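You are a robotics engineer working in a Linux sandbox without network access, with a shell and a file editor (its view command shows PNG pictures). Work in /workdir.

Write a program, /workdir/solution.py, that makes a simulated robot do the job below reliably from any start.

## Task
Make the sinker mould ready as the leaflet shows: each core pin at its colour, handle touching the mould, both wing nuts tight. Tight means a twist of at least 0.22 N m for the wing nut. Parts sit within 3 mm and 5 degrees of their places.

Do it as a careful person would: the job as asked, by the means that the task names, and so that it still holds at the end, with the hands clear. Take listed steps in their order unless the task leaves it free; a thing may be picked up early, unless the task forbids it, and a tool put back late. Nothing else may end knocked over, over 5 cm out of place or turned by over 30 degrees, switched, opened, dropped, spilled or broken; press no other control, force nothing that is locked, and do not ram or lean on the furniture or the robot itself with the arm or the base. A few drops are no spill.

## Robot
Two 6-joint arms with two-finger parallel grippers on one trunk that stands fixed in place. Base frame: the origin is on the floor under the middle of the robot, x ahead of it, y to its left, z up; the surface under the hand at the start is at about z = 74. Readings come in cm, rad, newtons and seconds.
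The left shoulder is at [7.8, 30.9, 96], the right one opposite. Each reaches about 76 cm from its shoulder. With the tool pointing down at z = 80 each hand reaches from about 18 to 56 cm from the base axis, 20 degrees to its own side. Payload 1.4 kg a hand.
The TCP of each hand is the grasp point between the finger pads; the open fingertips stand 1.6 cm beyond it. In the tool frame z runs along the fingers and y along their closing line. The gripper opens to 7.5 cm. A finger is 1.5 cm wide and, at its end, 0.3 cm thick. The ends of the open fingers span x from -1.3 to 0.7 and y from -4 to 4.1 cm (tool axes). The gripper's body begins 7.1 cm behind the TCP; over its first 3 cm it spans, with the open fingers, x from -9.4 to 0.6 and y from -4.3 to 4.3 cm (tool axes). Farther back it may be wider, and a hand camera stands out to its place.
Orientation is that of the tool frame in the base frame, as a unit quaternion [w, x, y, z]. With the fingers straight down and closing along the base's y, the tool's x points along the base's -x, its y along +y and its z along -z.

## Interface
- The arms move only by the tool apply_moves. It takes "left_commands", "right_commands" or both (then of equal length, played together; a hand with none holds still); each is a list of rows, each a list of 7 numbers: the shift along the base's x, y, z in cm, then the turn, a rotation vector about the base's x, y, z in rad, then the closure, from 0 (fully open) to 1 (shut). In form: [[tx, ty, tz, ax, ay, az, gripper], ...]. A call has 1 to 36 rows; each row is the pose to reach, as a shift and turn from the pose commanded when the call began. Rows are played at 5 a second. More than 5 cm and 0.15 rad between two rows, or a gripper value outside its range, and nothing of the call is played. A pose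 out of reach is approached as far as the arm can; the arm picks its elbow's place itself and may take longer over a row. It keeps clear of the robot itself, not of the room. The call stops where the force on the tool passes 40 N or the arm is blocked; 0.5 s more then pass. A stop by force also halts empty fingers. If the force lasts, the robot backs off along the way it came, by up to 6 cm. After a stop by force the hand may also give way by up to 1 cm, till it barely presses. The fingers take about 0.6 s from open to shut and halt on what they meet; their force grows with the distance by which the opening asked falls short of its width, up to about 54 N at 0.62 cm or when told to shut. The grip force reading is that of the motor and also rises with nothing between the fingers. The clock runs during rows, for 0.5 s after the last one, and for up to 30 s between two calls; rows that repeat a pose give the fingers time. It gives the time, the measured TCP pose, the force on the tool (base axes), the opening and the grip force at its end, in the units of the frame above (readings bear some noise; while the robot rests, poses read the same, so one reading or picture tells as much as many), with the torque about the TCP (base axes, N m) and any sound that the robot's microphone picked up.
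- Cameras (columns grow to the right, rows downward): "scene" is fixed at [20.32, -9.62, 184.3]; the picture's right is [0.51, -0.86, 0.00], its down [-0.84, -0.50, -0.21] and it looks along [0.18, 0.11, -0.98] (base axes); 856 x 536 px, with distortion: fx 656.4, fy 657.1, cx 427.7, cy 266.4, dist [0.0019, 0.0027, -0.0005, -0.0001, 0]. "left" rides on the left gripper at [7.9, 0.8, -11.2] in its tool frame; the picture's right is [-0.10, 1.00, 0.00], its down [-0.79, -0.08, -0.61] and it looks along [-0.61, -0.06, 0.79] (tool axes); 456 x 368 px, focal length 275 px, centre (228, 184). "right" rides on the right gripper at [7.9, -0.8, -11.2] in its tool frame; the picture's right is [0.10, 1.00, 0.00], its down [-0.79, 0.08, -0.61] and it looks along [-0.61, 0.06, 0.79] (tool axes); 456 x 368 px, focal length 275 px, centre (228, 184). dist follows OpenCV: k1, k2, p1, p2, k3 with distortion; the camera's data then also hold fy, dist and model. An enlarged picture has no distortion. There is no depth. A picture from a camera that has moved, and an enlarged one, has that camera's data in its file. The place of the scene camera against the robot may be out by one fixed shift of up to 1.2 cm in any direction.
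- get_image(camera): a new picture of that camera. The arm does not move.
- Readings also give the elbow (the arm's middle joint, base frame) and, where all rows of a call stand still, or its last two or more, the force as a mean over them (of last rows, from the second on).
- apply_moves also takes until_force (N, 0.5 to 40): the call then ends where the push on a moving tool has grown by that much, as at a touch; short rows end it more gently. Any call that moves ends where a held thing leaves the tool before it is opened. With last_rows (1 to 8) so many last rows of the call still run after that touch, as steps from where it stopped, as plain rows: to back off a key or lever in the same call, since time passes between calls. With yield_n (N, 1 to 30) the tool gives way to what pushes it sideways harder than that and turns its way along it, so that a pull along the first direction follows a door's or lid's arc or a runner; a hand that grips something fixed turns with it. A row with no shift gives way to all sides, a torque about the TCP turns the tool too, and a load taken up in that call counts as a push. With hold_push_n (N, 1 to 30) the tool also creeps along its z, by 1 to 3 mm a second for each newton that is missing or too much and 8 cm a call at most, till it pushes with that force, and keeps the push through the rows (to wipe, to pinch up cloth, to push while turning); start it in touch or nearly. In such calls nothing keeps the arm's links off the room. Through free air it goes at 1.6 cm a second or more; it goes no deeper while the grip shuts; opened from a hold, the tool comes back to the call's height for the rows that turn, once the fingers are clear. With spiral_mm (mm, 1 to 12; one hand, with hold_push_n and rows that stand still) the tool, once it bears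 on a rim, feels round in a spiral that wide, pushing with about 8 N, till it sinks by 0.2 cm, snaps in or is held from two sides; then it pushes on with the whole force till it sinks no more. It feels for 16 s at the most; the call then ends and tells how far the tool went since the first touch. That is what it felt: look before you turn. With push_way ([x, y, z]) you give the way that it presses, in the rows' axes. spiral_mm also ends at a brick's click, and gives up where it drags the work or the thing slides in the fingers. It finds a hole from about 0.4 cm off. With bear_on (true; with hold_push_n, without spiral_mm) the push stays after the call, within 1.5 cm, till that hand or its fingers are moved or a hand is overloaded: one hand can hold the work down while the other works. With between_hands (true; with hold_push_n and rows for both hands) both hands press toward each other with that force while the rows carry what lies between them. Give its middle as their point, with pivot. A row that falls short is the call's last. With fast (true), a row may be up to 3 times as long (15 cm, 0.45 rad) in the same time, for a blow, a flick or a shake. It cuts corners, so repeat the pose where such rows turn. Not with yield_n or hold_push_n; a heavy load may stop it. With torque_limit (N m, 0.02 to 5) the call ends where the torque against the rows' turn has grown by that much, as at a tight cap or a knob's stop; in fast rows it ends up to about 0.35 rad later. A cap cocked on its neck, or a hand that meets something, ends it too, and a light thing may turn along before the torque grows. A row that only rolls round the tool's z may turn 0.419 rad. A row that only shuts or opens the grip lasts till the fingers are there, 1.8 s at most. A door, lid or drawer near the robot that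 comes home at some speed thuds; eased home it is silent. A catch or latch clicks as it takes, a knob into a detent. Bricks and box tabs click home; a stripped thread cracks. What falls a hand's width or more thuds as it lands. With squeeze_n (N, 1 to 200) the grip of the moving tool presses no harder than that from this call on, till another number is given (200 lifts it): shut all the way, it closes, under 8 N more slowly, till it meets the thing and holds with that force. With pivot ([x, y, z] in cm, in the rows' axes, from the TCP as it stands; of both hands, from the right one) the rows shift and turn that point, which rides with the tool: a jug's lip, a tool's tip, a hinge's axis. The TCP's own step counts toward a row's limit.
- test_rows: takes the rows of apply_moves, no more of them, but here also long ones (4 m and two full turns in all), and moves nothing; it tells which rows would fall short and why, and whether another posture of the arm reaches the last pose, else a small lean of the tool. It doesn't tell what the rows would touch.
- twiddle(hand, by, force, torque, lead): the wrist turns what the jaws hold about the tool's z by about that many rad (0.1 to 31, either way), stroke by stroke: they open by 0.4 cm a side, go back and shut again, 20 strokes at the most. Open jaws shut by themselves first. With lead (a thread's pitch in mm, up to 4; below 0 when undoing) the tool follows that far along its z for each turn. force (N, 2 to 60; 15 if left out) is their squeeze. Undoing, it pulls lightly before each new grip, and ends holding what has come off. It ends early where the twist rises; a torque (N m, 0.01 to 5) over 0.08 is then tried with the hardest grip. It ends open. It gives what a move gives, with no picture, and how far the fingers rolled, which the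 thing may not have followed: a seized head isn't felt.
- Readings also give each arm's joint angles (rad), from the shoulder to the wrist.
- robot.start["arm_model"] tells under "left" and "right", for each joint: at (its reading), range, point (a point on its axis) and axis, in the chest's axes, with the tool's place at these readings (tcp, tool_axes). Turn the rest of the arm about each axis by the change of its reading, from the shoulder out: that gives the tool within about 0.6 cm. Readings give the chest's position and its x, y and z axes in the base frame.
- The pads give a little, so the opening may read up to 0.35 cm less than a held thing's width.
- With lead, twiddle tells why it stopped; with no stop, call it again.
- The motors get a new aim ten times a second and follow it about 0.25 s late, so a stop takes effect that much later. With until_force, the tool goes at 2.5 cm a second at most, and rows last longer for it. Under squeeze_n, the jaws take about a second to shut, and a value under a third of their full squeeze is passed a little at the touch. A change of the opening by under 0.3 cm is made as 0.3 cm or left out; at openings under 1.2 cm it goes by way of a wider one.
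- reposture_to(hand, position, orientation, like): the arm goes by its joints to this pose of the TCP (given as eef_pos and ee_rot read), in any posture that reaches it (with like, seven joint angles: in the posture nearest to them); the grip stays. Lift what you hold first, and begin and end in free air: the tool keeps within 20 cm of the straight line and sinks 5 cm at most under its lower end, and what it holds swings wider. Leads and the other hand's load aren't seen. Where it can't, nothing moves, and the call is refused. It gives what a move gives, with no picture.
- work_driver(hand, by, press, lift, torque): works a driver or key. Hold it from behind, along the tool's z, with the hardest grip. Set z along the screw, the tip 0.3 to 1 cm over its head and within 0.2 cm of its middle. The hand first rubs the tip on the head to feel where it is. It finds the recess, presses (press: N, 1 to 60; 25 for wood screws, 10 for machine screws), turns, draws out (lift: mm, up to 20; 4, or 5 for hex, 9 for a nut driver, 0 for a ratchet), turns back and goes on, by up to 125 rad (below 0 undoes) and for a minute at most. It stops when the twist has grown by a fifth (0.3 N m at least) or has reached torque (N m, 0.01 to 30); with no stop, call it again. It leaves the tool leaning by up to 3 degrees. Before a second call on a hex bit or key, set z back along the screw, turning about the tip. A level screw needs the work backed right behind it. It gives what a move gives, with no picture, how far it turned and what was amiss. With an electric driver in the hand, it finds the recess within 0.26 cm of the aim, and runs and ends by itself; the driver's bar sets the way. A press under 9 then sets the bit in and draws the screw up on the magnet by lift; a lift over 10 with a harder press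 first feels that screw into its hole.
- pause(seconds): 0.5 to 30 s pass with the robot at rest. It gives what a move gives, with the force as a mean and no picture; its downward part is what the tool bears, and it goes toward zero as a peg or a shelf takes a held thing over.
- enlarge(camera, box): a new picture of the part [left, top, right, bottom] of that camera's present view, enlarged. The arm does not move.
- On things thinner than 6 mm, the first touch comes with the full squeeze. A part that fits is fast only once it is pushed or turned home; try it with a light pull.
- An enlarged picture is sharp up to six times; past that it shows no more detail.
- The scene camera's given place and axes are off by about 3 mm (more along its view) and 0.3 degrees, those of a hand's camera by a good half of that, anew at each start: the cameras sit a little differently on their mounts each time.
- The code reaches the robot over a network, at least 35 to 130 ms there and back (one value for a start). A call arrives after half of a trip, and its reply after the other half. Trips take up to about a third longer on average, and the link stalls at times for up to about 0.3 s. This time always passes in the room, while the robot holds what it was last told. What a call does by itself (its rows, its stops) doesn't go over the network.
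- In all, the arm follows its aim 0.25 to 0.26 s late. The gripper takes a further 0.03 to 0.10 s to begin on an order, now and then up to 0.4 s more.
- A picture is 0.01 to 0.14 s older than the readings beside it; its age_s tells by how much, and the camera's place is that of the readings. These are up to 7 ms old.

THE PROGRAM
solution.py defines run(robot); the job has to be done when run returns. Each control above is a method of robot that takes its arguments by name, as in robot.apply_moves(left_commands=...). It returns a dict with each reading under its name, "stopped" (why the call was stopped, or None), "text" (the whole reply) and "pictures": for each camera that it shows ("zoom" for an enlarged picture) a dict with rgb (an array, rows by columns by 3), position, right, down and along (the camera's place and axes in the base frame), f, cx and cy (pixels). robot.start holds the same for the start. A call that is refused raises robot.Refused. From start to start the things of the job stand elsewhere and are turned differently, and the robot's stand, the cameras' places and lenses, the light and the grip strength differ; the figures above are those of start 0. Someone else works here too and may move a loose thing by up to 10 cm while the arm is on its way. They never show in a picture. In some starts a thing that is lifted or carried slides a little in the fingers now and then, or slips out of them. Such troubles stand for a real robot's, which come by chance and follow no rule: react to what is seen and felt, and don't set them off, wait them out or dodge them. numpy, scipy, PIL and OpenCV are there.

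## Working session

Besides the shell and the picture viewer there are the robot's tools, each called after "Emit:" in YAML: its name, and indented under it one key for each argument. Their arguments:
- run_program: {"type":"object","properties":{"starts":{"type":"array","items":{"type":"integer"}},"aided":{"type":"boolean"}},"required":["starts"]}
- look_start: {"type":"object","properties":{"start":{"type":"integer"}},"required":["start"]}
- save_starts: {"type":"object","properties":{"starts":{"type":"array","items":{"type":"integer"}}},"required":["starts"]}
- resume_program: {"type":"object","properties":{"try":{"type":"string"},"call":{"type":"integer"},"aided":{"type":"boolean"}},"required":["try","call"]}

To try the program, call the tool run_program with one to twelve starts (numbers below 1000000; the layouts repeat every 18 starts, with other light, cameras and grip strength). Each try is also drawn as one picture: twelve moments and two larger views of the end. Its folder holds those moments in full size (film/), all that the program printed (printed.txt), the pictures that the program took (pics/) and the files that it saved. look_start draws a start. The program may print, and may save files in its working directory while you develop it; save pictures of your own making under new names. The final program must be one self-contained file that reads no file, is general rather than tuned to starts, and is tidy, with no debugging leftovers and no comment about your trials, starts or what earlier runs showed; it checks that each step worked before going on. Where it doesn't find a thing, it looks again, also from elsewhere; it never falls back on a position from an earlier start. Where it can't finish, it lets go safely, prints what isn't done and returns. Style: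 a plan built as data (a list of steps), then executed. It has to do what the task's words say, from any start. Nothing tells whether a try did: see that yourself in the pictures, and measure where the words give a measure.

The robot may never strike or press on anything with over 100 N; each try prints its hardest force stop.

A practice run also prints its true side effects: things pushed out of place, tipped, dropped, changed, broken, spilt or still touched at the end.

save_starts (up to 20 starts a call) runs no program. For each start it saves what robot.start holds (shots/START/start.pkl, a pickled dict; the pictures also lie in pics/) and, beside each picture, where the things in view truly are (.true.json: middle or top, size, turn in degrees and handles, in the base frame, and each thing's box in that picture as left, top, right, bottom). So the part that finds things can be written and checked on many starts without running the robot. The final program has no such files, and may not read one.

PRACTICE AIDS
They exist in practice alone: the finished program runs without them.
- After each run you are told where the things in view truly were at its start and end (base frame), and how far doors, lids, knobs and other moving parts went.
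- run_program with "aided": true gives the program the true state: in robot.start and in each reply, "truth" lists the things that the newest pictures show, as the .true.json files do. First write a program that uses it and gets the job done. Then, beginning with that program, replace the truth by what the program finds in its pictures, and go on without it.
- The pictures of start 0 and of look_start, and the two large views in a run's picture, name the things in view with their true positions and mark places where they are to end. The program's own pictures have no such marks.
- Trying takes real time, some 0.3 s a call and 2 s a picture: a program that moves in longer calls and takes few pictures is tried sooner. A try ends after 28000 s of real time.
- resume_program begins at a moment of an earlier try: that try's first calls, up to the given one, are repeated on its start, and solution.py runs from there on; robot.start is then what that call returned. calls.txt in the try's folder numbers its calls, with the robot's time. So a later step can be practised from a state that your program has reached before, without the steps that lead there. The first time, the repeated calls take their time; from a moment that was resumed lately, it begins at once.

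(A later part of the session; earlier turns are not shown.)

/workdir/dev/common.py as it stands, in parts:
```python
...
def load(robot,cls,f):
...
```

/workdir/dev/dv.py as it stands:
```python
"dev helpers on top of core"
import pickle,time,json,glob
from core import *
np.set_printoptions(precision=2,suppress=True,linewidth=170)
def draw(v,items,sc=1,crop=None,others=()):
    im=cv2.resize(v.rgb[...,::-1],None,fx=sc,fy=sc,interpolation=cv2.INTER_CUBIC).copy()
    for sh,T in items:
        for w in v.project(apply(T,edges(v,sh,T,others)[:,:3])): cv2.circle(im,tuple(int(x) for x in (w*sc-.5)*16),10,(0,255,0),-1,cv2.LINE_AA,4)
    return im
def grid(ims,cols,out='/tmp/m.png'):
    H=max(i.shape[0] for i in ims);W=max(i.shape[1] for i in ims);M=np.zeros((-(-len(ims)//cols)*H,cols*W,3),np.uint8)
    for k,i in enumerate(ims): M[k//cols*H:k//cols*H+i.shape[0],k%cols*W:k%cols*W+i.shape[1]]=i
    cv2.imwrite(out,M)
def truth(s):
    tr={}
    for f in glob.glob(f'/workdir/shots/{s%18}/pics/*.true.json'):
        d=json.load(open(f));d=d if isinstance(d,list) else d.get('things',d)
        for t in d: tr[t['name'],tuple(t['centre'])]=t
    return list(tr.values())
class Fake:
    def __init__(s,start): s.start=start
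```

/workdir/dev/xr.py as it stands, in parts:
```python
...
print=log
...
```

```bash
cd /workdir/dev; cat p70_parts.py; sed -n 1,139p p40_shapes.py
```

```text
# ---------------------------------------------------------------- loose parts and how to hold them

FLIP = frame(R=rot(EX * math.pi))
SPINS = [frame(R=rot(EZ * a)) for a in np.radians(np.arange(0, 360, 15))]
PAINTS = {'red': vec(1, -1.5, 0.5, 0, 0), 'yellow': BRASS, 'blue': vec(-1, 0, 1, 0, 0)}

# A pinch: the point between the pads and the closing direction in the part's frame, the width there,
# the depths to which the fingertips may pass that point, and a cost.
Pinch = namedtuple('Pinch', 'point closing width depths cost')
# A kind of part. alike are the turns that leave it the same. rests are its poses on a level surface, the one in
# which it is fitted first; it finds its way to them from as far off as sway (degrees). leans are other poses.
Kind = namedtuple('Kind', 'name shape look mass alike rests sway pinches leans', defaults=[[]])


def all_round(point, width, depths):
    return [Pinch(vec(*point), S[:3, 1], width, depths, 0) for S in SPINS]


def resting(shape, tilt, roll=0.0):
    """The shape's pose on a level surface at z = 0, tipped about its x axis and rolled about its z (degrees)."""
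    R = rot(EX * rad(tilt)) @ rot(EZ * rad(roll))
    return frame((0, 0, -(shape.points @ R[2]).min()), R)


def top_pinches():
    pinches = []
    for slant in np.radians([0, 8, -8, 14, -14, 19, -19, 24, -24, 29, -29, 34, -34]):
        c, s = math.cos(slant), abs(math.sin(slant))
        depth = abs(2.8 * s - 0.7 * c) + 0.5 if slant else 0.55
        cost = 0.6 + 3 * abs(abs(slant) - rad(14)) if slant else 0
        pinches += [Pinch(vec(0, 0, 0.7), way * rot(EX * slant)[:, 1], 5.6 * c + 1.4 * s, (depth,), cost) for way in (-1, 1)]
    return pinches


def nut_pinches():
    hub = [Pinch(vec(0, 0, 0.65), way * rot(EZ * rad(a))[:, 1], 1.66, (0.55,), abs(a) / 60) for a in (0, 12, -12, 24, -24) for way in (-1, 1)]
    tips = [Pinch(vec(0, 0, 1.27), way * rot(EZ * rad(a))[:, 0], 4.12, (0.9, 0.65, 0.42), 1.5 + abs(a) / 10) for a in (0, 8, -8) for way in (-1, 1)]
    return hub + tips


SPOOL = SPINS + [FLIP @ spin for spin in SPINS]
KINDS = {
    'dowel': Kind('dowel', DOWEL, BRASS, 0.02, SPOOL, [resting(DOWEL, 0), resting(DOWEL, 90)], 8,
                  all_round((0, 0, 0.85), 1.0, (0.7, 0.42)) + all_round((0, 0, -0.85), 1.0, (0.7, 0.42))),
    'washer': Kind('washer', WASHER, ANY, 0.01, SPOOL, [resting(WASHER, 0)], 20, all_round((0, 0, 0), 2.2, (0.6, 0.42, 0.2))),
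    'nut': Kind('nut', NUT, BRASS, 0.02, SPINS[::12], [resting(NUT, *a) for a in ((0, 0), (90, 0), (90, 20), (90, -20), (128, 0))], 24,
                nut_pinches(), [resting(NUT, tilt, roll) for tilt in (22, 45, 68, 110, 150, 180) for roll in range(0, 180, 30)]),
    'top': Kind('top', TOP, GREY, 0.54, SPINS[:1], [resting(TOP, 0)], 0, top_pinches()),
    **{colour + ' pin': Kind('pin', shape, PAINTS[colour], 0.01, SPINS, [resting(shape, 93)], 4, all_round((0, 0, -1.35), 1.44, (0.65, 0.45)))
       for colour, shape in PINS.items()}}

# The spans of close-ups. That of the washer is wide enough for the two edges of its chamfer to merge.
CLOSE_UPS = {name: 10 if name == 'washer' else 2 * kind.shape.radius + 2.5 for name, kind in KINDS.items()}
STOCK = {name: 1 if name == 'top' else 2 for name in KINDS}


class Part:
    """A loose thing. Its pose is kept against a fixture's, so that it follows corrections of that."""

    def __init__(self, name, anchor, T, spread):
        self.name, self.kind, self.shape, self.home = name, KINDS[name], KINDS[name].shape, False
        self.put(anchor, T, spread)

    def put(self, anchor, T, spread):
        self.anchor, self.local, self.spread = anchor, inv(anchor.T) @ T, spread

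    @property
    def T(self):
        return self.anchor.T @ self.local

    def middle(self):
        return apply(self.T, self.shape.solids[0].middle)


Sighting = namedtuple('Sighting', 'T spread quality count')


def sight(view, others, shape, T, spread, reach=0.0):
    """Fits a part in a view, looking for it up to reach cm to the side."""
    start = None
    if reach:
        pixels = reach * view.f / norm(T[:3, 3] - view.camera[:3, 3])
        start = slide(view, shape, T, pixels, others, max(1.0, pixels / 16))[0]
    fitted = fit([view], shape, T, spread, others, (10, 6, 4, 3, 3), start, 0.4 if shape.radius < 10 else 0.05)
    return Sighting(fitted.T, np.linalg.inv(np.linalg.inv(spread) + fitted.information), fitted.quality, fitted.count)


def righting(kind, rest, T):
    """The least turn that tips a part from its pose T into a pose of rest."""
    ups = np.array([T[:3, :3] @ alike[:3, :3] @ rest[2, :3] for alike in kind.alike])
    return rotvec(turn_between(ups[ups[:, 2].argmax()], EZ))


def standing(shape, R, spot):
    """The shape, turned so, with its lowest point at the height of a spot and its middle over it."""
    return frame(spot - np.r_[R[:2, :3] @ shape.solids[0].middle, (shape.points @ R[2, :3]).min()], R)


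def at_rest(kind, rest, T, spot):
    """The pose in which a part comes to rest at a spot from its pose T."""
    return standing(kind.shape, rot(righting(kind, rest, T)) @ T[:3, :3], spot)


def likely_poses(kind, at):
    """Poses in which a part may lie with its middle over a point of a level surface."""
    return [standing(kind.shape, spin @ rest, at) for rest in kind.rests + kind.leans
            for spin in SPINS[:1 if abs(rest[2, 2]) > 0.99 and kind.alike is SPOOL else None]]


def tool_for(point, closing, lean, depth):
    """The tool frame that holds a point between the pads, leaning about the closing direction.

    The lowest corner of the fingertips passes the point by depth."""
    down = unit(closing * closing[2] - EZ)
    z = rot(-closing * lean) @ down
    s, c = abs(math.sin(lean)), math.cos(lean)
    x = max(0.0, FINGER_FRONT - depth / (s + c)) * min(1.0, abs(lean) / rad(20))
    in_tool = vec(math.copysign(x, lean), 0, FINGER[0, 0] - (depth - (FINGER_FRONT - x) * s) / c)
    R = np.array([np.cross(closing, z), closing, z]).T
    return frame(point - R @ in_tool, R)


def way_out(T):
    """The steepest way up that leads along the fingers' faces."""
    return unit(EZ - T[:3, 1] * T[2, 1])


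def shifted(T, by):
    return frame(T[:3, 3] + by, T)


def strain(arm, T):
    """How awkward a tool frame is for the arm; infinite where it can't take it."""
    q = inverse(arm.hand, T)[0]
    if q[2] < rad(-62):
        return math.inf
    q = q - arm.error()
    if (q < LOWEST + 0.05).any() or (q > HIGHEST - 0.02).any() or q[2] < rad(-55):
        return math.inf
    return (max(0, -32 - deg(q[2])) / 15) ** 2 + (tilt_of(T @ FLIP) / rad(35)) ** 2 + (q[5] / rad(110)) ** 4 + (q[4] / rad(50)) ** 2


def clearance(T, width, things, floor=TABLE):
    """The least distance of the hand from the table and from (shape, frame) pairs."""
    skin = gripper_skin(round(width, 1))
    P = apply(T, skin[:, :3])
    least = P[:, 2] - floor
    low = P[:, 2] < TABLE + 9
    for shape, at in things:
        if norm(at[:3, 3] - T[:3, 3]) < shape.radius + 16:
            least[low] = np.minimum(least[low], shape.distances(at, P[low]))
    return float((least - skin[:, 3]).min())


def crowding(T, width, things, spare):
    """The cost of the hand's nearness to things, and the opening to use: the widest that has as much room."""
    options = []
    for extra in spare:
        opening = min(width + extra, JAWS)
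        room = clearance(T, opening, things)
        options.append((math.inf if room < -0.04 else 3 * max(0.0, 0.4 - room) + 0.4 * (spare[0] - extra), opening))
        if room > 0.4:
            break
    return min(options)


Move = namedtuple('Move', 'cost arm pick width opening goal release')
HOVER = 3.5


def placings(arm, held, goals, width, things):
    """The best of the (frame, cost) goals for a part held so (its frame in the tool's): cost, goal, opening to let go."""
    ranked = []
    for i, (goal, cost) in enumerate(goals):
        T = goal @ inv(held)
        cost += strain(arm, T) if T[2, 2] < -0.55 else math.inf
        if cost < math.inf and strain(arm, shifted(T, 0.6 * HOVER * EZ)) < math.inf:
            ranked.append((cost, i, T))
    best = (math.inf, None, None)
    for cost, i, T in sorted(ranked, key=lambda r: r[:2]):
        if cost >= best[0]:
            break
        crowd, opening = crowding(T, width, things, (1.4, 0.8))
        middle = goals[i][0][:3, 3]
        sightline = middle + np.outer(np.arange(2, 6, 0.4), unit(apply(T, arm.eye()[:3, 3]) - middle))
        crowd += 2 * max(0.0, 0.6 - min(shape.distances(at, sightline).min() for shape, at in things))
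        if cost + crowd < best[0]:
            best = (cost + crowd, goals[i][0], opening)
    return best


def best_move(arms, kind, pose, goals, things, bound=math.inf):
    """The cheapest way for one of the arms to take a part from its pose to a goal.

    goals gives the (frame, cost) pairs for a way of holding the part."""
    picks = []
    for pinch in kind.pinches:
        closing = pose[:3, :3] @ pinch.closing
        if abs(closing[2]) > 0.65:
            continue
        for lean in np.radians([-42, -35, -25, -12, 0, 8, 16, 24, 30, 36, 42, 46]):
            for rank, depth in enumerate(pinch.depths):
                T = tool_for(apply(pose, pinch.point), closing, lean, depth)
                for arm in arms:
                    cost = strain(arm, T) + pinch.cost + 0.5 * rank
                    if cost < bound and T[2, 2] < -0.6:
                        picks.append((cost, len(picks), arm, T, pinch))
    best, known = None, {}
    for cost, _, arm, T, pinch in sorted(picks, key=lambda p: p[:2]):
        if cost >= bound:
            break
        held = inv(T) @ pose
        key = (arm.hand, pinch.width, *np.round(held[:3, :3] if kind.name == 'top' else held[:3, 2], 2).ravel(), *np.round(held[:3, 3], 1))
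        if key not in known:
            known[key] = placings(arm, held, goals(held), pinch.width, things), held
        cost += known[key][0][0]
        if cost >= bound or strain(arm, shifted(T, HOVER * way_out(T))) == math.inf:
            continue
        if clearance(T, pinch.width + 0.2, [(kind.shape, pose)], 0) < -0.02:
            continue
        crowd, opening = crowding(T, pinch.width, things, (2.4, 1.7, 1.1))
        if cost + crowd < bound:
            (_, goal, release), like = known[key]
            bound = cost + crowd
            best = Move(bound, arm, T, pinch.width, opening, goal @ inv(like) @ held, release)
    return best


def set_downs(kind, rest, spot, seat, held):
    """The (frame, cost) goals from which a part that is held so comes to a rest at a spot, the liker its seat the better."""
    tip, goals = righting(kind, rest, DOWN @ held[:3, :3]), []
    for sway in {min(norm(tip), rad(kind.sway) * share) for share in (0, 0.5, 1)}:
        R = rot(tip - unit(tip) * sway) @ DOWN @ held[:3, :3]
        for spin in SPINS:
            pose = standing(kind.shape, spin[:3, :3] @ R, spot)
            axis = 0 if kind.name == 'top' else 2
            askew = 1 - pose[:3, axis] @ seat[:3, axis] if kind.name in ('top', 'pin') else 0
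            goals.append((pose, 4 * askew + 1.2 * (sway / rad(kind.sway + 1)) ** 2))
    return goals


Route = namedtuple('Route', 'cost move stop')
STOP = 4.0


def best_route(arms, kind, pose, seats, spots, things, stops, bound=math.inf):
    """The cheapest way to one of the (frame, cost) seats with up to so many stops on the table: its cost and first move,
    and the pose in which the part lies after that if it is a stop."""
    move = best_move(arms, kind, pose, lambda held: seats, things, bound)
    best = move and Route(move.cost, move, None)
    for spot in spots if 0 < stops <= len(kind.rests) else []:
        bound, rest = best.cost if best else bound, kind.rests[stops - 1]
        move = best_move(arms, kind, pose, functools.partial(set_downs, kind, rest, spot, seats[0][0]), things, bound - STOP - 1)
        if move:
            stop = at_rest(kind, rest, move.goal, spot)
            onward = best_route(arms, kind, stop, seats, spots, things, stops - 1, bound - STOP - move.cost)
            best = Route(move.cost + STOP + onward.cost, move, stop) if onward else best
    return best
# ---------------------------------------------------------------- the things (cm)
# Boards and mould: x along the length to the robot's right, y away from the robot, z up.

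TABLE, BOARD, BLOCK = 74.0, 1.2, 3.0
GROOVES = (np.arange(6) - 2.5) * 3.0
HOLES = {side: vec(-9.8 * s, 1.6, 0) for side, s in SIDE.items()}
STUDS = {side: vec(-11.4 * s, -0.6, 0) for side, s in SIDE.items()}
STUD_TOP, TOP_THICK, WASHER_THICK = 3.3, 1.4, 0.4
SHAFTS = {'red': 0.115, 'yellow': 0.16, 'blue': 0.21}
ORANGE = vec(0.7, -0.2, -0.7, 0, 0)


def label_place(i):
    return vec(GROOVES[i], -6.8, -2.18)


def make_mould():
    """The origin is the middle of the block's upper face."""
    solids = [box((-12.8, 12.8), (-2.8, 2.8), (-2.2, 0)), box((-14, 14), (-7.8, 3.4), (-BLOCK, -2.2)),
              box((-8.97, 8.97), (-5.19, -4.21), (-2.2, -0.83))]
    marks = line((-13.7, -7.75, -2.33), (13.7, -7.75, -2.33), [EZ], weight=0.3)
    marks += line((-12.7, -2.8, -2.18), (12.7, -2.8, -2.18), [-EY], weight=0.3)
    for y in (-5.19, -4.21):
        marks += line((-8.9, y, -0.83), (8.9, y, -0.83), [EZ], weight=0.3, step=0.45)
    for side, s in (('left', -1), ('right', 1)):
        solids.append(turned([(0, 0.4), (STUD_TOP - 0.2, 0.4), (STUD_TOP, 0.29)], STUDS[side], n=16))
        marks += line((12.8 * s, -2.8, 0), (12.8 * s, 2.8, 0), [EZ, s * EX], -s * EX, BRIGHT, step=0.2)
        marks += line((12.8 * s, -2.8, -0.1), (12.8 * s, -2.8, -2.1), [-EY, s * EX])
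        marks += line((14 * s, -7.4, -2.33), (14 * s, 2.9, -2.33), [EZ], weight=0.3)
        marks += ring(HOLES[side], 0.516, DARK, n=24) + ring(STUDS[side] + STUD_TOP * EZ, 0.29, weight=0.5, n=16)
        for a, b in zip([-12.8, *(GROOVES + 0.5)], [*(GROOVES - 0.5), 12.8]):
            marks += line((a, 2.8 * s, 0), (b, 2.8 * s, 0), [EZ, s * EY], -s * EY, BRIGHT, step=0.25)
        for i in range(6):
            at = label_place(i)
            marks += line(at + (1.28 * s, -0.5, 0), at + (1.28 * s, 0.5, 0), [EZ], -s * EX, COLOUR, step=0.2)
            marks += line(at + (-1, 0.745 * s, 0), at + (1, 0.745 * s, 0), [EZ], -s * EY, COLOUR, step=0.25)
    return Shape(solids, marks)


def make_top():
    """The origin is the middle of the lower face."""
    h, marks = TOP_THICK, line((-12.8, -2.8, 0), (12.8, -2.8, 0), [-EY], weight=0.5)
    for side, s in (('left', -1), ('right', 1)):
        marks += line((12.8 * s, -2.8, h), (12.8 * s, 2.8, h), [EZ, s * EX], step=0.2)
        marks += line((12.8 * s, -2.8, 0), (12.8 * s, 2.8, 0), [s * EX], weight=0.5)
        marks += line((-12.8, 2.8 * s, h), (12.8, 2.8 * s, h), [EZ, s * EY])
        marks += line((12.8 * s, -2.8, 0.1), (12.8 * s, -2.8, h - 0.1), [-EY, s * EX], step=0.2)
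        marks += ring(HOLES[side] + h * EZ, 0.537) + ring(STUDS[side] + h * EZ, 0.467)
        marks += line((9 * s, -2.8, 0.68), (9 * s, -2.8, 1.1), [-EY], -s * EX, ORANGE, step=0.1)
        marks += line((-8.8, -2.8, 0.89 + 0.31 * s), (8.8, -2.8, 0.89 + 0.31 * s), [-EY], -s * EZ, ORANGE)
    for x in GROOVES:
        marks += ring(vec(x, 0, h), 0.67, weight=0.5)
    return Shape([box((-12.8, 12.8), (-2.8, 2.8), (0, h))], marks)


def make_board(x, y, free):
    """A board whose edges show up to y = free."""
    marks = []
    for s in (-1, 1):
        marks += line((x * s, -y, 1.12), (x * s, free, 1.12), [EZ], -s * EX, BRIGHT, step=0.3)
        if s * y <= free:
            marks += line((-x, y * s, 1.12), (x, y * s, 1.12), [EZ], -s * EY, BRIGHT, step=0.4)
    return [box((-x, x), (-y, y), (0, BOARD))], marks


SLOTS = [frame(((i - 2.5) * 3.6, -2.9, 2.85), turn_between(EZ, EY)) for i in range(6)]
HOLDERS = [vec(x, 7.2, BOARD) for x in (-4, 4)]
WASHER_PEGS = [vec(x, -4.5, 2.1) for x in (-10, -5)]
TOP_REST = frame((0, 4.5, 2.2))


def make_pin_board():
    solids, marks = make_board(12, 9.5, 9.5)
    for y0, y1, z, slot in ((0.9, 1.5, 3.0, 0.3), (-5.72, -5.12, 2.5, 0.85)):
        for i in range(7):
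            a, b = max(-10.8, (i - 3.5) * 3.6 + slot), min(10.8, (i - 2.5) * 3.6 - slot)
            solids.append(box((a, b), (y0, y1), (BOARD, z)))
            marks += line((a, y0, z), (b, y0, z), [EZ], weight=0.5) + line((a, y1, z), (b, y1, z), [EZ], weight=0.5)
    for at in HOLDERS:
        solids.append(turned([(0, 1.1), (0.78, 1.1)], at, n=16))
        marks += ring(at + 0.78 * EZ, 1.09, weight=0.5) + ring(at + 0.78 * EZ, 0.555)
    return Shape(solids, marks)


def make_clamp_board():
    solids, marks = make_board(13.5, 8.5, 3)
    solids += [turned([(BOARD, 0.35), (top, 0.35)], vec(x, -4.5, 0), n=8) for x, top in ((-10, 2.4), (-5, 2.4), (2, 1.95), (9.5, 1.95))]
    solids += [box((x - 0.5, x + 0.5), (1.0, 8.0), (BOARD, 2.2)) for x in (-6, 6)]
    return Shape(solids, marks)


def make_pin(r):
    """The origin is the handle's shoulder, and z runs along the shaft."""
    return Shape([turned([(-3.1, 0.47), (-2.8, 0.72), (-0.2, 0.72), (0, 0.52)], look=COLOUR, n=24),
                  turned([(0, r), (6.0, r), (6.3, 0.7 * r)], look=GREY, n=12)])


def make_nut():
    """The origin is the middle of the lower face, and x runs along the wings."""
    wing = [(0.7, 0.25), (1.14, 0.25), (1.96, 1.04), (2.06, 1.27), (1.95, 1.72), (1.76, 1.9), (1.53, 1.88), (0.7, 1.1)]
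    hub = turned([(0, 0.8), (0.04, 0.83), (1.04, 0.83), (1.08, 0.8)], look=BRASS)
    wings = [Solid([(s * x, y, z) for x, z in wing for y in (-0.16, 0.16)], BRASS) for s in (-1, 1)]
    return Shape([hub] + wings, ring(1.08 * EZ, 0.43, n=24) + ring(0 * EZ, 0.46, n=24, normal=-EZ))


FINGER = np.array([(1.6, -0.62, 0.275), (-1.14, -2.65, 0.75), (-5.5, -4.7, 2.5), (-7.1, -5.6, 2.6)])  # z, back edge, thickness
FINGER_FRONT = 0.61


@functools.lru_cache(64)
def make_gripper(width):
    """Fingers and body in the tool frame."""
    solids = [box((-9.4, 0.6), (-6.5, 6.5), (-13, -6.4))]
    for s in (-1, 1):
        cuts = [[(x, s * (width / 2 + y), z) for x in (back, FINGER_FRONT) for y in (0, thick)] for z, back, thick in FINGER]
        solids += [Solid(cuts[0] + cuts[1], DARK), Solid(cuts[1] + cuts[2], DARK), Solid(cuts[2] + cuts[3])]
    return Shape(solids)


@functools.lru_cache(64)
def gripper_skin(width):
    """Points all over the hand, its camera and wrist, each with the extra room that it wants."""
    points = []
    for z in np.r_[np.arange(1.6, -1.2, -0.25), np.arange(-1.5, -7, -0.6)]:
        back, thick = (np.interp(-z, -FINGER[:, 0], FINGER[:, i]) for i in (1, 2))
        for x in np.linspace(back, FINGER_FRONT, int((FINGER_FRONT - back) / (0.25 if z > -1.2 else 0.6)) + 2):
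            points += [(x, s * (width / 2 + y), z, 0) for s in (-1, 1) for y in (0, thick)]
    for xs, ys, zs in (((-9.4, 0.6), (-5.5, 5.5), (-10, -7.1)), ((6.6, 9.2), (-2, 2), (-12.7, -9.9)), ((-9, 0), (-4, 4), (-26, -14))):
        points += [(x, y, z, 0.5) for x in np.linspace(*xs, 6) for y in np.linspace(*ys, 6) for z in zs]
    return np.array(points)


MOULD, TOP, PIN_BOARD, CLAMP_BOARD, NUT = make_mould(), make_top(), make_pin_board(), make_clamp_board(), make_nut()
CLOSED_MOULD = Shape(MOULD.solids + TOP.solids, np.vstack([MOULD.marks, TOP.marks]))
PINS = {colour: make_pin(r) for colour, r in SHAFTS.items()}
DOWEL = Shape([turned([(-1.4, 0.41), (-1.17, 0.5), (1.17, 0.5), (1.4, 0.41)], look=BRASS)],
              ring(1.4 * EZ, 0.41, weight=0.7) + ring(-1.4 * EZ, 0.41, weight=0.7, normal=-EZ))
WASHER = Shape([turned([(-0.2, 1.04), (-0.14, 1.1), (0.14, 1.1), (0.2, 1.04)])],
               [row for s in (-1, 1) for r, z, n in ((0.44, 0.2, 28), (1.07, 0.17, 64)) for row in ring(s * z * EZ, r, n=n, normal=s * EZ)])
```

```bash
cd /workdir/dev; cat p80_work.py
```

```text
# ---------------------------------------------------------------- looking at the bench

SURVEY = ((44, 20, 99, -15, 15), (44, 40, 99, 10, 15), (36, 42, 98, 15, 3), (37, 16, 98, -25, 3))
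LOOK_AGAIN = ((50, 30, 97, 0, 22), (44, 8, 95, -35, 20), (38, 50, 97, 35, 10), (28, 28, 95, 0, 0), (28, 8, 93, -45, 0))
PARK = (27, 48, 97, 30, 5)
TRAVEL = 87.0
LEAFLET = Shape([box((-24, 24), (19, 60), (-BLOCK, 30))])


class OutOfSight(Trouble):
    """No camera can be brought to look at a place."""


class Bench:
    """The arms, and what is known of the things before them."""

    def __init__(self, robot):
        self.robot, self.belief = robot, Belief()
        self.arms = {hand: Arm(robot, self.belief, hand) for hand in SIDE}
        self.mould = Fixture(self.belief, 'mould', MOULD, TABLE + BLOCK)
        self.pin_board = Fixture(self.belief, 'pin board', PIN_BOARD, TABLE)
        self.clamp_board = Fixture(self.belief, 'clamp board', CLAMP_BOARD, TABLE)
        self.fixtures = (self.mould, self.pin_board, self.clamp_board)
        self.parts, self.active, self.holding, self.held = [], None, None, None
        self.last_seen = vec(45, 0, TABLE)

    def things(self, but=None):
        """(shape, frame) of all that is known, bar one thing and what is in the hand."""
        known = [f for f in self.fixtures if f.found] + [p for p in self.parts if p is not self.holding]
        return [(thing.shape, thing.T) for thing in known if thing is not but]

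    def obstacles(self, but=None):
        return self.things(but) + [(LEAFLET, self.mould.T)] * self.mould.found

    def in_view(self, arm, but=None):
        """All that may hide a thing from the arm's camera."""
        carried_along = [(self.holding.shape, arm.tool() @ self.held)] if self.holding not in (None, but) else []
        return [arm.gripper()] + carried_along + self.things(but)

    def first_solid(self, points, but=None):
        """The first of the points that lies in the table or in one of the large things."""
        inside = [shape.distances(T, points) <= 0 for shape, T in self.things(but) if shape.radius > 10]
        return points[np.any(inside + [points[:, 2] <= TABLE], axis=0).argmax()]

    def floor_under(self, point, but=None):
        """The height of the surface under a point."""
        column = np.outer(np.arange(TABLE + 4.625, TABLE - 0.1, -0.05), EZ) + point * (1, 1, 0)
        return float(np.median([self.first_solid(column + 0.6 * S[:3, 0], but)[2] for S in SPINS[::5]])) + 0.025

    def nearest_fixture(self, point):
        return min((f for f in self.fixtures if f.found), key=lambda f: norm(f.T[:3, 3] - point))

    # Getting about.

    def raised(self, arm, T):
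        """T at travelling height, drawn in toward the shoulder as far as it has to be. A heavy thing is kept low and near."""
        heavy, inward = arm.payload > HEAVY, (shoulder(arm.hand) - T[:3, 3]) * (1, 1, 0)
        T = shifted(T, max(0.0, TRAVEL - 2 * heavy - T[2, 3]) * EZ)
        for d in np.array([0, 0.7, 1.5, 2.5, 4]) + heavy * np.clip(norm(inward) - 48, 0, 5):
            if strain(arm, shifted(T, d * unit(inward))) < math.inf:
                return shifted(T, d * unit(inward))
        return T

    def park(self, arm):
        arm.swing_to(self.raised(arm, arm.tool()), posed(arm.hand, *PARK))
        if self.active is arm:
            self.active = None

    def travel(self, arm, T):
        """Brings the arm to T over everything, once the other arm is out of the way."""
        if self.active not in (None, arm):
            self.park(self.active)
        self.active = arm
        start = arm.tool()
        way = gap(T, start)
        near = norm(way[:2]) < 1.5 and norm(way[3:]) < 0.2
        via = [self.raised(arm, end) for end in (start, T) if end[2, 3] < TRAVEL - (3 if arm.payload > HEAVY else 0.5) and not near]
        arm.swing_to(*via, T)

    def vantage(self, arm, point, distance, bearing=0.0):
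        """A tool frame from which the camera has a clear view of a point, turned by about bearing degrees."""
        to = point - shoulder(arm.hand)
        options = []
        for turn, lean, far in itertools.product((0, 20, -20), (0, 10, 20, 30, 40), (0, 3, 7, 12)):
            R = rot(EZ * (math.atan2(to[1], to[0]) + rad(bearing + turn))) @ rot(-EY * rad(lean)) @ DOWN
            T = frame(point - R @ (arm.eye()[:3, 3] + (distance + far) * vec(-0.35, 0, 0.94)), R)
            if T[2, 3] > TABLE + 9.5:
                options.append((strain(arm, T) + far / 4 + abs(turn) / 20, len(options), T))
        for cost, _, T in sorted(options, key=lambda option: option[:2]):
            if cost < math.inf and clearance(T, arm.width, self.obstacles()) > 1:
                return cost, T
        return math.inf, None

    def go_and_see(self, point, distance, bearing=0.0, arm=None):
        """Takes a picture of a point with the arm that does it best, and returns that arm."""
        options = [(*self.vantage(a, point, distance, bearing), a) for a in ([arm] if arm else self.arms.values())]
        cost, T, arm = min(options, key=lambda option: option[0] + (option[2] is not self.active))
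        if cost == math.inf:
            raise OutOfSight('no view of %s' % np.round(point))
        self.travel(arm, T)
        self.look(arm)
        return arm

    # Fixtures.

    def look(self, arm, close=None):
        """Takes a picture, and corrects the belief by the fixtures in it. Tells which of them it saw.

        close is a point and a size for an enlarged picture as well."""
        views = [arm.picture()] + ([arm.zoom(*close)] if close else [])
        arm.views, seen = views, []
        for fixture in sorted(self.fixtures, key=lambda f: norm(f.T[:3, 3] - arm.tool()[:3, 3])):
            if fixture.found and (not seen or arm.tool()[2, 3] > TRAVEL):
                fitted = fixture.measure(arm, views, self.in_view(arm, fixture))
                if fitted:
                    fixture.accept(arm, fitted)
                    seen.append(fixture)
        return seen

    def overview(self, arm):
        """The arm's last picture, with a mask of what the hand hides."""
        view = arm.wide.moved(arm.camera())
        return view, cv2.dilate(silhouette(view, *arm.gripper()), np.ones((7, 7)))

    def survey(self, arm, poses):
        """Overviews from above."""
        pictures = []
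        for pose in poses:
            self.travel(arm, posed(arm.hand, *pose))
            self.look(arm)
            arm.check_mount(arm.wide)
            pictures.append(self.overview(arm))
        return pictures

    def sweeps(self, near):
        """Sets of overviews, taken as they are asked for: first round a point, then of the whole bench."""
        with contextlib.suppress(OutOfSight):
            yield [self.overview(self.go_and_see(near, 32, bearing)) for bearing in (30, -30)]
        for poses in (SURVEY, LOOK_AGAIN):
            for arm in sorted(self.arms.values(), key=lambda a: -SIDE[a.hand] * near[1]):
                yield self.survey(arm, poses)

    def locate(self, fixture, arm, pictures):
        """Finds a fixture in the pictures and makes sure of it from nearer by."""
        taken = [f.T for f in self.fixtures if f.found and f is not fixture]

        def free(x, y):
            return functools.reduce(np.logical_and, [np.hypot(x - T[0, 3], y - T[1, 3]) > 18 for T in taken], x > 32)

        guesses = [sketch_search(view, hidden, SKETCHES[fixture.name], fixture.z, free) for view, hidden in pictures]
        for _, guess in sorted(guesses, key=lambda g: -g[0])[:3]:
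            fixture.found = False
            T = self.vantage(arm, guess[:3, 3], 36)[1]
            if T is None:
                continue
            self.travel(arm, T)
            view = arm.picture()
            guess = sketch_search(*self.overview(arm), SKETCHES[fixture.name], fixture.z, free)[1]
            fits = []
            for turn in (0, 4, -4, 8, -8):
                fixture.forget(guess @ flat(0, 0, 0, rad(turn)))
                fits.append(fixture.measure(arm, [view], self.in_view(arm, fixture)))
            fitted = max(filter(None, fits), key=lambda f: f.quality * math.sqrt(f.count), default=None)
            if fitted and fitted.count > 90:
                fixture.forget(fitted.T)
                fixture.accept(arm, fitted)
                return True
        return False

    def find(self, arm, *fixtures):
        """Searches for fixtures with this arm, and with the other and from other sides if need be."""
        for poses in (SURVEY, LOOK_AGAIN):
            for seeker in sorted(self.arms.values(), key=lambda a: a is not arm):
                pictures = self.survey(seeker, poses)
                for fixture in fixtures:
                    if not fixture.found and self.locate(fixture, seeker, pictures):
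                        self.calibrate(seeker, fixture)
                if all(fixture.found for fixture in fixtures):
                    return
        raise Trouble('the %s could not be found' % next(f.name for f in fixtures if not f.found))

    def calibrate(self, arm, fixture):
        """Looks at a fixture from several sides."""
        for x, distance, bearing in ((0, 30, 40), (6, 19, 0), (0, 26, -40), (-6, 19, 10)):
            with contextlib.suppress(OutOfSight):
                self.go_and_see(apply(fixture.T, (x, 0, 0)), distance, bearing, arm)

    def check_fixtures(self):
        """Searches anew for the fixtures that do not show where they were."""
        for fixture in self.fixtures:
            looks = (self.go_and_see(fixture.T[:3, 3], 32, bearing) for bearing in (0, 30, -30))
            if not fixture.found or not any(fixture.measure(arm, arm.views, self.in_view(arm, fixture)) for arm in looks):
                fixture.found = False
                self.find(self.active, fixture)

    # Loose parts.

    def add_part(self, name, T, spread):
        self.parts.append(Part(name, self.nearest_fixture(T[:3, 3]), T, spread))
        return self.parts[-1]

    def settled(self, part, seen):
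        """The sighting, put right by the surface that the part rests on if it lies in a pose of rest."""
        T, floor = seen.T, self.floor_under(apply(seen.T, part.shape.solids[0].middle), part)
        for rest in part.kind.rests:
            tip = righting(part.kind, rest, T)
            miss = vec(floor + rest[2, 3] - T[2, 3], tip[0], tip[1])
            S = seen.spread[2:5, 2:5] + np.diag([0.12, rad(2), rad(2)]) ** 2
            if miss @ np.linalg.solve(S, miss) < 12:
                gain = seen.spread[:, 2:5] @ np.linalg.inv(S)
                return seen._replace(T=nudge(T, gain @ miss), spread=seen.spread - gain @ seen.spread[2:5])
        return seen

    def close_up(self, arm, part):
        view = arm.zoom(part.middle(), CLOSE_UPS[part.name]) if part.shape.radius < 10 else arm.wide.moved(arm.camera())
        return view, self.in_view(arm, part)

    def observe(self, arm, part, reach=0.7):
        """Corrects a part's pose from where the arm last looked. Tells whether the part is there."""
        view, others = self.close_up(arm, part)
        spread = part.spread + part.anchor.doubt(arm, part.middle())
        seen = sight(view, others, part.shape, part.T, spread, reach)
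        if seen.quality < 0.75:
            wider = sight(view, others, part.shape, part.T, spread + spread_of(0.4, 2), reach + 0.7)
            seen = wider if wider.quality > seen.quality + 0.12 else seen
        if seen.quality < 0.55 or seen.count < 20:
            return False
        part.put(part.anchor, *self.settled(part, seen)[:2])
        return True

    def leads(self, pictures, name, near):
        """Points of surfaces over which a part of this name may show, bar known things; the most promising first."""
        found, look = [], KINDS[name].look
        for view, hidden in pictures:
            alike = [(part.shape, part.T) for part in self.parts if part.kind.look is look]
            for shape, T in alike + [(LEAFLET, self.mould.T)] * (name == 'top'):
                hidden = hidden | cv2.dilate(silhouette(view, shape, T), np.ones((9, 9)))
            if name == 'top':
                sketched = sketch_search(view, hidden | silhouette(view, MOULD, self.mould.T), SKETCHES['top'], TABLE, lambda x, y: x > 20, 90)
                guesses = [sketched] + [(0.8, T) for T in stripes(view, hidden, TABLE + 1)]
                marks = [(score, view.project(T[:3, 3] + TOP_THICK * EZ)) for score, T in guesses]
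            else:
                marks = rings(view, hidden) if name == 'washer' else spots(view, hidden, look)
            for strength, pixel in marks:
                ray = view.on_level(pixel, TABLE + 0.8) - view.camera[:3, 3]
                point = self.first_solid(view.camera[:3, 3] - 0.8 * EZ + np.outer(np.linspace(0.5, 1.01, 120), ray))
                x, y, _ = apply(inv(self.mould.T), point)
                printed = LEAFLET.distances(self.mould.T, point[None] + EZ)[0] < 0
                label = name not in ('top', 'washer') and abs(x) < 10 and abs(y + 6.8) < 2.2
                if not printed and not label and 20 < point[0] < 82 and abs(point[1]) < 72:
                    found.append((strength / (1 + norm((point - near)[:2]) / 30), point))
        points = [part.middle() for part in self.parts if part.kind.look is look]
        known = len(points)
        for _, point in sorted(found, key=lambda f: -f[0]):
            if all(norm((point - other)[:2]) > (2 if i < known else 3) for i, other in enumerate(points)):
                points.append(point)
        return points[known:]

    def guesses(self, arm, point, names):
        """A view round a point of a surface, and the likeliest (name, pose) of a part that lies there."""
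        if names == ['top']:
            view, hidden = self.overview(arm)
            T = sketch_search(view, hidden, SKETCHES['top'], point[2], lambda x, y: np.hypot(x - point[0], y - point[1]) < 10, 90)[1]
            poses = [T @ flat(x, 0, 0, turn) for x in (0, 3, -3) for turn in (0, math.pi)]
            tips = [frame((0, -2.8, 0.9), rot(EX * rad(angle))) @ frame((0, 2.8, -0.9)) for angle in (0, 22, -22)]
            poses += [T @ tip for z in (0.5, 3, 5.5) for T in stripes(view, hidden, TABLE + z) for tip in tips if norm((T[:3, 3] - point)[:2]) < 13]
            return view, [('top', T) for T in poses]
        view = arm.zoom(point + 0.8 * EZ, max(CLOSE_UPS[name] for name in names) + 2)
        ranked = [(score, name, T) for name in names
                  for score, T in match(view, KINDS[name].shape, KINDS[name].look, likely_poses(KINDS[name], point), 2.2)]
        return view, [(name, T) for _, name, T in sorted(ranked, key=lambda r: -r[0])[:10]]

    def recognise(self, point, names):
        """Looks at a place from two sides, and gives the part of one of these names that lies there, or None."""
        arm, views, guesses, large = None, [], [], names == ['top']
        for bearing in (28, -28):
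            if guesses and not large:
                point = apply(guesses[0][1], KINDS[guesses[0][0]].shape.solids[0].middle)
            point = vec(*point[:2], self.floor_under(point))
            arm = self.go_and_see(point, 34 if large else 18, bearing, arm)
            view, likely = self.guesses(arm, point, names)
            guesses += [(name, T, len(views)) for name, T in likely]
            views.append((view, self.in_view(arm)))
        best, found = 0.0, None
        for name, T, first in guesses:
            shape, seen, fits = KINDS[name].shape, Sighting(T, spread_of((1.0, 1.0, 1.0 if large else 0.5), 15), 0, 0), []
            for turn, reach in enumerate((1.3 if large else 0.2, 1.3, 1.0, 1.0)):
                seen = sight(*views[(first + turn) % 2], shape, seen.T, seen.spread + spread_of(0.15, 0.5), reach)
                fits.append(seen)
            score, count = fits[2].quality * fits[3].quality, fits[2].count + fits[3].count
            likely = (score > 0.5 and count > 400 if large else score > 0.3) and apply(seen.T, shape.points)[:, 2].min() > TABLE - 1
            if likely and score * math.sqrt(count) > best:
                best, found = score * math.sqrt(count), (name, seen)
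        if found is None:
            return None
        part = self.add_part(found[0], found[1].T, found[1].spread)
        part.put(part.anchor, *self.settled(part, found[1])[:2])
        return part

    def loose(self, name):
        return [part for part in self.parts if part.name == name and not part.home]

    def missing(self, name):
        return STOCK[name] - sum(part.name == name for part in self.parts)

    def hunt(self, name, near, count):
        """Searches the bench, beginning near a point, for so many more parts of this name."""
        look, left = KINDS[name].look, self.missing(name) - count
        for pictures in self.sweeps(near) if count else ():
            for point in self.leads(pictures, name, near)[:4]:
                if all(norm((point - p.middle())[:2]) > 2 for p in self.parts if p.kind.look is look):
                    with contextlib.suppress(OutOfSight):
                        self.recognise(point, [other for other in KINDS if KINDS[other].look is look and self.missing(other)])
                if self.missing(name) <= left:
                    return

    def refind(self, part):
        """Forgets a part's pose, and looks for it afresh: where it was, then all round."""
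        self.parts.remove(part)
        self.last_seen = part.middle()
        with contextlib.suppress(OutOfSight):
            if self.recognise(self.last_seen, [part.name]):
                return
        self.hunt(part.name, self.last_seen, 1)

    def expect(self, arm, name, T, spread):
        """The part, if it shows where it is kept."""
        part = self.add_part(name, T, spread)
        if not self.observe(arm, part):
            self.parts.remove(part)

    def stock_pins(self):
        board = self.pin_board
        for slots in (SLOTS[:3], SLOTS[3:]):
            arm = self.go_and_see(board.T[:3, :3] @ vec(slots[1][0, 3], -2, 2) + board.T[:3, 3], 24, arm=self.arms['left'])
            for slot in slots:
                handle = apply(board.T @ slot, np.outer(np.linspace(-2.5, -0.6, 9), EZ))
                colour = paint_at(arm.wide.moved(arm.camera()), handle)
                if colour:
                    self.expect(arm, colour + ' pin', board.T @ slot, spread_of((0.1, 0.3, 0.1), 2, board.T))
        arm = self.go_and_see(apply(board.T, (0, 6, 2)), 22, arm=self.arms['left'])
        for at in HOLDERS:
            self.expect(arm, 'dowel', board.T @ frame(at + 1.4 * EZ), spread_of((0.08, 0.08, 0.03), 2))

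    def stock_clamps(self):
        board = self.clamp_board
        arm = self.go_and_see(apply(board.T, (-3, 1, 2)), 30, arm=self.arms['right'])
        self.expect(arm, 'top', board.T @ TOP_REST, spread_of((0.4, 0.4, 0.1), (0.5, 0.5, 2)))
        for at in WASHER_PEGS:
            self.expect(arm, 'washer', board.T @ frame(at), spread_of(0.1, 1))

    def read_labels(self):
        """The colour of each groove's label."""
        for bearing in (0, 25, -25):
            arm = self.go_and_see(apply(self.mould.T, (0, -5, -2)), 26, bearing)
            face = np.array([(x, y, 0) for x in np.linspace(-1.1, 1.1, 9) for y in (-0.55, -0.3, 0, 0.3)])
            colours = [paint_at(arm.wide.moved(arm.camera()), apply(self.mould.T, label_place(i) + face)) for i in range(6)]
            if all(colours):
                return colours
        raise Trouble('the labels could not be read')

    def take_stock(self):
        """Finds the fixtures and the parts, and gives the labels' colours."""
        left, right = self.arms['left'], self.arms['right']
        self.parts = []
        for arm in (left, right):
            arm.resync()
            self.park(arm)
        self.find(right, self.mould, self.clamp_board)
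        colours = self.read_labels()
        self.stock_clamps()
        self.find(left, self.pin_board)
        self.calibrate(left, self.mould)
        self.stock_pins()
        for name, kind in KINDS.items():
            self.hunt(name, (self.pin_board if kind.name in ('dowel', 'pin') else self.clamp_board).T[:3, 3], self.missing(name))
        return colours
```

```bash
cd /workdir/dev; W=210 N=14 ./L 029_start1/ 844 893; echo; W=210 N=26 ./L 029_start17 840 944 '  (fix|sight)|> pick|miss washer|miss top'; echo; W=210 N=24 ./L 029_start16 863 950 '  (fix|sight)|> pick|miss washer|miss top'
```

```text
[840 572s] CHECKPOINT before left nut on its stud
[842 583s] < plan_route nut [ 38.1 -39.8  74.9] tilt 89 yaw -65 right cost 6.0 lean 30 w 4.1 open 6.5 rel 5.5 goal lean 0 goal lean 35 stop [32.  0. 74.] cpu 9
[867 594s] < pick w 3.95 held [-0.9  -0.    1.87] vs plan [-0.12 -0.   -0.08  0.02 -0.    0.  ] 
[879 601s] < set_down ['nut [31.9  0.8 74.5] tilt 2 yaw 26', 'nut [ 38.5 -27.   74.5] tilt 2 yaw 49'] 
[879 601s] < plan_route nut [31.9  0.8 74.5] tilt 2 yaw 26 left cost 1.3 lean 2 w 1.7 open 4.1 rel 3.1 goal lean 0 goal lean 1 stop None 
[896 609s] < pick w 1.57 held [ 0.01 -0.02  1.75] vs plan [ 0.01 -0.02  0.05 -0.01  0.04 -0.02] 
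[907 615s] < align [-11.37  -0.52   3.64] z-axis [0. 0. 1.] F [ 3.4 -1.  -0.2] [([-11.46, -0.7, 4.8], 1, 76)] 
[913 625s] < engage [-12.75  -1.4    2.66] z-axis [0.05 0.05 1.  ] F [-6.9  3.4  1.5] [([-12.73, -1.54, 3.8], 3, 77)] 
[920 628s] < miss nut GONE [] 
[924 630s] < miss nut GONE [] 
[928 632s] < miss nut GONE [] 
[932 636s] < miss nut GONE [] 
[932 636s] < mend False 
[932 636s] < mend False 
[932 636s] < mend False 
[938 645s] recognise [46.83 17.24 80.04] -> ('nut', array([47.84, 20.85, 74.95]), 128, 144) cpu 4.0
[938 645s] < refind None cpu 4
[938 645s] left nut on its stud: not as it should be: left nut on its stud
[942 647s] < recover None 
[942 647s] CHECKPOINT before left nut on its stud
[944 692s] X plan_route Trouble('neither arm can bring the nut to its place')
[944 692s] left nut on its stud: neither arm can bring the nut to its place

[863 585s] CHECKPOINT before right nut on its stud
[868 596s] < plan_route nut [ 41.  -28.4  74.9] tilt 127 yaw -102 right cost 4.5 lean 24 w 4.1 open 6.5 rel 5.5 goal lean 0 goal lean 1 stop [30.27  0.47 74.83] cpu 9
[889 605s] < pick w 3.96 held [-0.99  0.03  0.96] vs plan [-0.04  0.03 -0.03 -0.   -0.   -0.  ] 
[901 612s] < set_down ['nut [29.9  0.1 74.8] tilt 90 yaw -30'] 
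[901 612s] < plan_route nut [29.9  0.1 74.8] tilt 90 yaw -30 left cost 6.6 lean 42 w 4.1 open 6.5 rel 5.5 goal lean 0 goal lean 48 stop None 
[903 615s]   ! apply_moves left hand out of reach, approached as far as the arm can: row 20 (row 20: joint 4 at its end (1 is at the shoulder); short by 1.3 cm and 0.035 rad)
[906 616s]   ! apply_moves left hand out of reach, approached as far as the arm can: row 1 (row 1: joint 4 at its end (1 is at the shoulder); short by 5.8 cm and 0.122 rad)
[917 619s]   ! apply_moves left hand out of reach, approached as far as the arm can: row 1 (row 1: joint 4 at its end (1 is at the shoulder); short by 4.4 cm and 0.052 rad)
[929 623s]   ! apply_moves left hand out of reach, approached as far as the arm can: row 2 (row 2: joint 4 at its end (1 is at the shoulder); short by 7.3 cm and 0.087 rad)
[931 623s]   ! apply_moves left hand out of reach, approached as far as the arm can: row 1 (row 1: joint 4 at its end (1 is at the shoulder); short by 9.9 cm and 0.105 rad)
[932 624s] X pick Trouble('the fingers closed to 0.0 cm on the nut')
[932 624s] right nut on its stud: the fingers closed to 0.0 cm on the nut
[935 624s]   ! apply_moves left hand out of reach, approached as far as the arm can: row 4 (row 4: joint 4 at its end (1 is at the shoulder); short by 0.7 cm and 0.017 rad)
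[936 625s] < recover None 
[936 625s] CHECKPOINT before right nut on its stud
[941 628s] < plan_route nut [29.8 -0.2 74.9] tilt 89 yaw -29 left cost 6.3 lean 35 w 4.1 open 6.5 rel 5.5 goal lean 0 goal lean 54 stop None 
[944 629s] X pick Trouble('there is no room for the fingers at the nut')
[944 629s] right nut on its stud: there is no room for the fingers at the nut
[948 631s] < recover None 
[949 631s]   ! apply_moves left hand out of reach, approached as far as the arm can: row 1 (row 1: the arm would meet the robot's body; short by 1.7 cm and 0.0 rad)awk: fatal: cannot open file `/workdir/runs/029_start1/calls.txt/log.txt' for reading: Not a directory
```

```bash
cd /workdir/dev; cat ck.py; cat t6.py; cat p20_arm.py; python - <<'E'
import pickle,numpy as np
s=pickle.load(open('/workdir/shots/0/start.pkl','rb'))
for j in s['arm_model']['left']['joints'] if 'joints' in s['arm_model']['left'] else []:print(j['at'],np.degrees(j['range']).round(1))
E
sed -i 's#ls -d /workdir/runs/$1\* | head -1#ls -d /workdir/runs/$1 /workdir/runs/$1* 2>/dev/null | head -1#' L; W=210 N=10 ./L 029_start1 844 884 '  (fix|sight)|> pick|miss washer|miss top'
```

```text
"ck.get(run,call) -> Job from a checkpoint, with the current core.py"
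import glob,pickle,os,tempfile,__main__
os.chdir(tempfile.mkdtemp())
exec(open('/workdir/dev/core.py').read(),__main__.__dict__);exec(open('/workdir/dev/common.py').read(),__main__.__dict__)
class Fake:
    start=None
    class Refused(Exception):pass
def get(run,call):return __main__.load(Fake(),__main__.Job,glob.glob(f'/workdir/runs/{run}*')[0]+f'/ck{call}.pkl')
from dv import *
import sys
def setup(s):
    B=Hands(Fake(pickle.load(open('../shots/0/start.pkl','rb'))));tr=truth(s);g=lambda n:[t for t in tr if t['name']==n]
    miss=[]
    for f,n,off in((B.mould,'sinker mould',2.1),(B.pin_board,'pin board',0),(B.clamp_board,'clamp board',0)):
        t=(g(n) or [dict(centre={13:(59,19),16:(47,25),17:(51,27),15:(56,30)}[s],yaw=-90)])[0];f.forget(flat(*t['centre'][:2],f.z,rad(t['yaw']))@frame((0,off,0)));f.found=True
    for sl,c in zip(SLOTS,['yellow','red','blue','blue','yellow','red']):B.add_part(c+' pin',B.pin_board.T@sl,np.eye(6))
    B.add_part('top',B.clamp_board.T@TOP_REST,np.eye(6))
    for at in WASHER_PEGS:B.add_part('washer',B.clamp_board.T@frame(at),np.eye(6))
    for t in g('brass dowel'):B.add_part('dowel',frame(t['centre'],rot(EZ*rad(t['yaw']))@rot(EX*rad(t['tilt']))),np.eye(6))
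    for t in g('wing nut'):
        R=rot(EZ*rad(t['yaw']))@rot(EX*rad(t['tilt']));T=frame(vec(*t['centre'])-R[:,2]*.95,R);lo=apply(T,NUT.points)[:,2].min()
        B.add_part('nut',shifted(T,max(0,74-lo)*EZ),np.eye(6))
    return B
if __name__=='__main__':
  for s in map(int,sys.argv[1:]):
    B=setup(s);M=B.mould.T;out=[];t0=time.time()
    steps=[('dowel',frame(HOLES[k]+.6*EZ),-.8) for k in SIDE]+[(c+' pin',frame((x,-2.8,0),turn_between(EZ,EY)),0) for x,c in zip(GROOVES,'blue red yellow red blue yellow'.split())]+[('top',frame(.2*EZ),-.2)]+[('washer',frame(STUDS[k]+2.6*EZ),-1) for k in SIDE]+[('nut',frame(STUDS[k]+2.5*EZ),0) for k in SIDE]
    for n,seat,dz in steps:
        seats=[(M@shifted(seat,r*EZ)@S,r) for r in([0,.5,1,1.6,2.2] if n=='top' else [0]) for S in(SPINS if n=='nut' else KINDS[n].alike)];o=n.split()[-1][0].upper()+':'
        if not B.loose(n):out.append(o+'?');continue
        try:
            for k in range(4):
                p,r=B.plan_route(n,seats);m=r.move;T=m.goal@inv(p.T)@m.pick
                o+=f"{m.arm.hand[0]}{m.cost:.0f}({deg(tilt_of(m.pick@FLIP)):.0f},{deg(tilt_of(T@FLIP)):.0f})"+('t' if m.width>4 and n=='nut' else '')+(f'h{m.goal[2,3]-77:.1f}' if n=='top' else '')
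                if r.stop is None:break
                p.put(p.anchor,r.stop,p.spread);o+='>'
        except Trouble as e:o+='FAIL';p=B.loose(n)[0]
        p.put(B.mould,shifted(M@seat,dz*EZ),p.spread);p.home=True;out.append(o)
    print(s,' '.join(out),f'{time.time()-t0:.0f}s',flush=True)
# ---------------------------------------------------------------- arm kinematics

DOWN = np.diag([-1.0, 1.0, -1.0])
SIDE = {'left': 1, 'right': -1}
UPPER, FORE, WRIST, TOOL = 26.4, vec(24.5, 0, 6), 7.4, vec(4.4, 0, 16.63)


def shoulder(hand):
    return vec(6, 30 * SIDE[hand], 96)


def forward(hand, q):
    """Tool frame and the six joint axes (point, direction) for joint angles q."""
    p, R, axes = shoulder(hand), np.eye(3), []
    links = ((vec(0, 0, 0), EZ), (vec(2, 0, 0), EY), (UPPER * EZ, EY), (FORE, EY), (-WRIST * EZ, EX), (vec(0, 0, 0), -EZ))
    for angle, (link, axis) in zip(q, links):
        p = p + R @ link
        axes.append((p, R @ axis))
        R = R @ rot(axis * angle)
    R = R @ DOWN
    return frame(p + R @ TOOL, R), axes


def inverse(hand, T):
    """Joint angles for a tool frame, and the stretch of the arm in cm (51.6 when straight)."""
    W = T[:3, 3] - T[:3, :3] @ TOOL - shoulder(hand)
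    swing = math.atan2(W[1], W[0])
    Q = rot(-EZ * swing) @ T[:3, :3]
    pitch, side = math.atan2(Q[0, 2], -Q[2, 2]), math.asin(np.clip(Q[1, 2], -1, 1))
    r, h = math.hypot(W[0], W[1]) - 2 - WRIST * math.sin(pitch), W[2] + WRIST * math.cos(pitch)
    span, fore = math.hypot(r, h), norm(FORE)
    up = math.atan2(h, r) + math.acos(np.clip((UPPER ** 2 + span ** 2 - fore ** 2) / (2 * UPPER * span), -1, 1))
    rise = math.atan2(h - UPPER * math.sin(up), r - UPPER * math.cos(up)) - math.atan2(FORE[2], FORE[0])
    Q = (rot(-EY * pitch) @ rot(EX * side) @ DOWN).T @ Q
    q2 = math.pi / 2 - up
    return vec(swing, q2, -rise - q2, rise - pitch, side, math.atan2(Q[1, 0], Q[0, 0])), span


def jacobian(hand, q):
    T, axes = forward(hand, q)
    return np.array([np.r_[np.cross(a, T[:3, 3] - p), a] for p, a in axes]).T


def gravity(hand, q, payload):
    """Rough torques of the arm's weight on the joints, in N m."""
    T, axes = forward(hand, q)
    p = [point for point, _ in axes]
    masses = (((p[1] + p[2]) / 2, 1.2, 1), ((p[2] + p[3]) / 2, 1.0, 2), ((p[3] + p[4]) / 2, 0.45, 3), (p[4], 0.35, 4),
              (apply(T, (-4.4, 0, -10)), 0.75, 5), (T[:3, 3], payload, 5))
    moments = [sum(m * (at - point) for at, m, link in masses if link >= j) for j, point in enumerate(p)]
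    return np.array([0.0981 * (m[0] * a[1] - m[1] * a[0]) for m, (_, a) in zip(moments, axes)])


def posed(hand, x, y, z, heading=0.0, lean=0.0, roll=0.0):
    """A tool frame from a place (y counts to the hand's own side) and three angles in degrees."""
    s = SIDE[hand]
    return frame((x, s * y, z), rot(EZ * rad(s * heading)) @ rot(-EY * rad(lean)) @ rot(EZ * rad(s * roll)) @ DOWN)
[844 601s] CHECKPOINT before right nut on its stud
[849 621s] < plan_route nut [ 46.7 -39.5  75. ] tilt 128 yaw -6 right cost 5.1 lean 12 w 4.1 open 6.5 rel 5.5 goal lean 0 goal lean 26 stop [31.73 17.53 74.83] cpu 16
[865 631s] < pick w 3.97 held [1.01 0.   0.71] vs plan [ 0.02  0.   -0.   -0.01  0.01 -0.  ] 
[883 648s] recognise [31.84 18.1  74.83] -> ('nut', array([31.86, 18.14, 74.9 ]), 90, 151) cpu 3.5
[883 648s] < refind None cpu 3
[883 648s] < set_down ['nut [31.9 18.1 74.9] tilt 90 yaw 151'] cpu 4
[883 668s] X plan_route Trouble('neither arm can bring the nut to its place')
[883 668s] right nut on its stud: neither arm can bring the nut to its place
```

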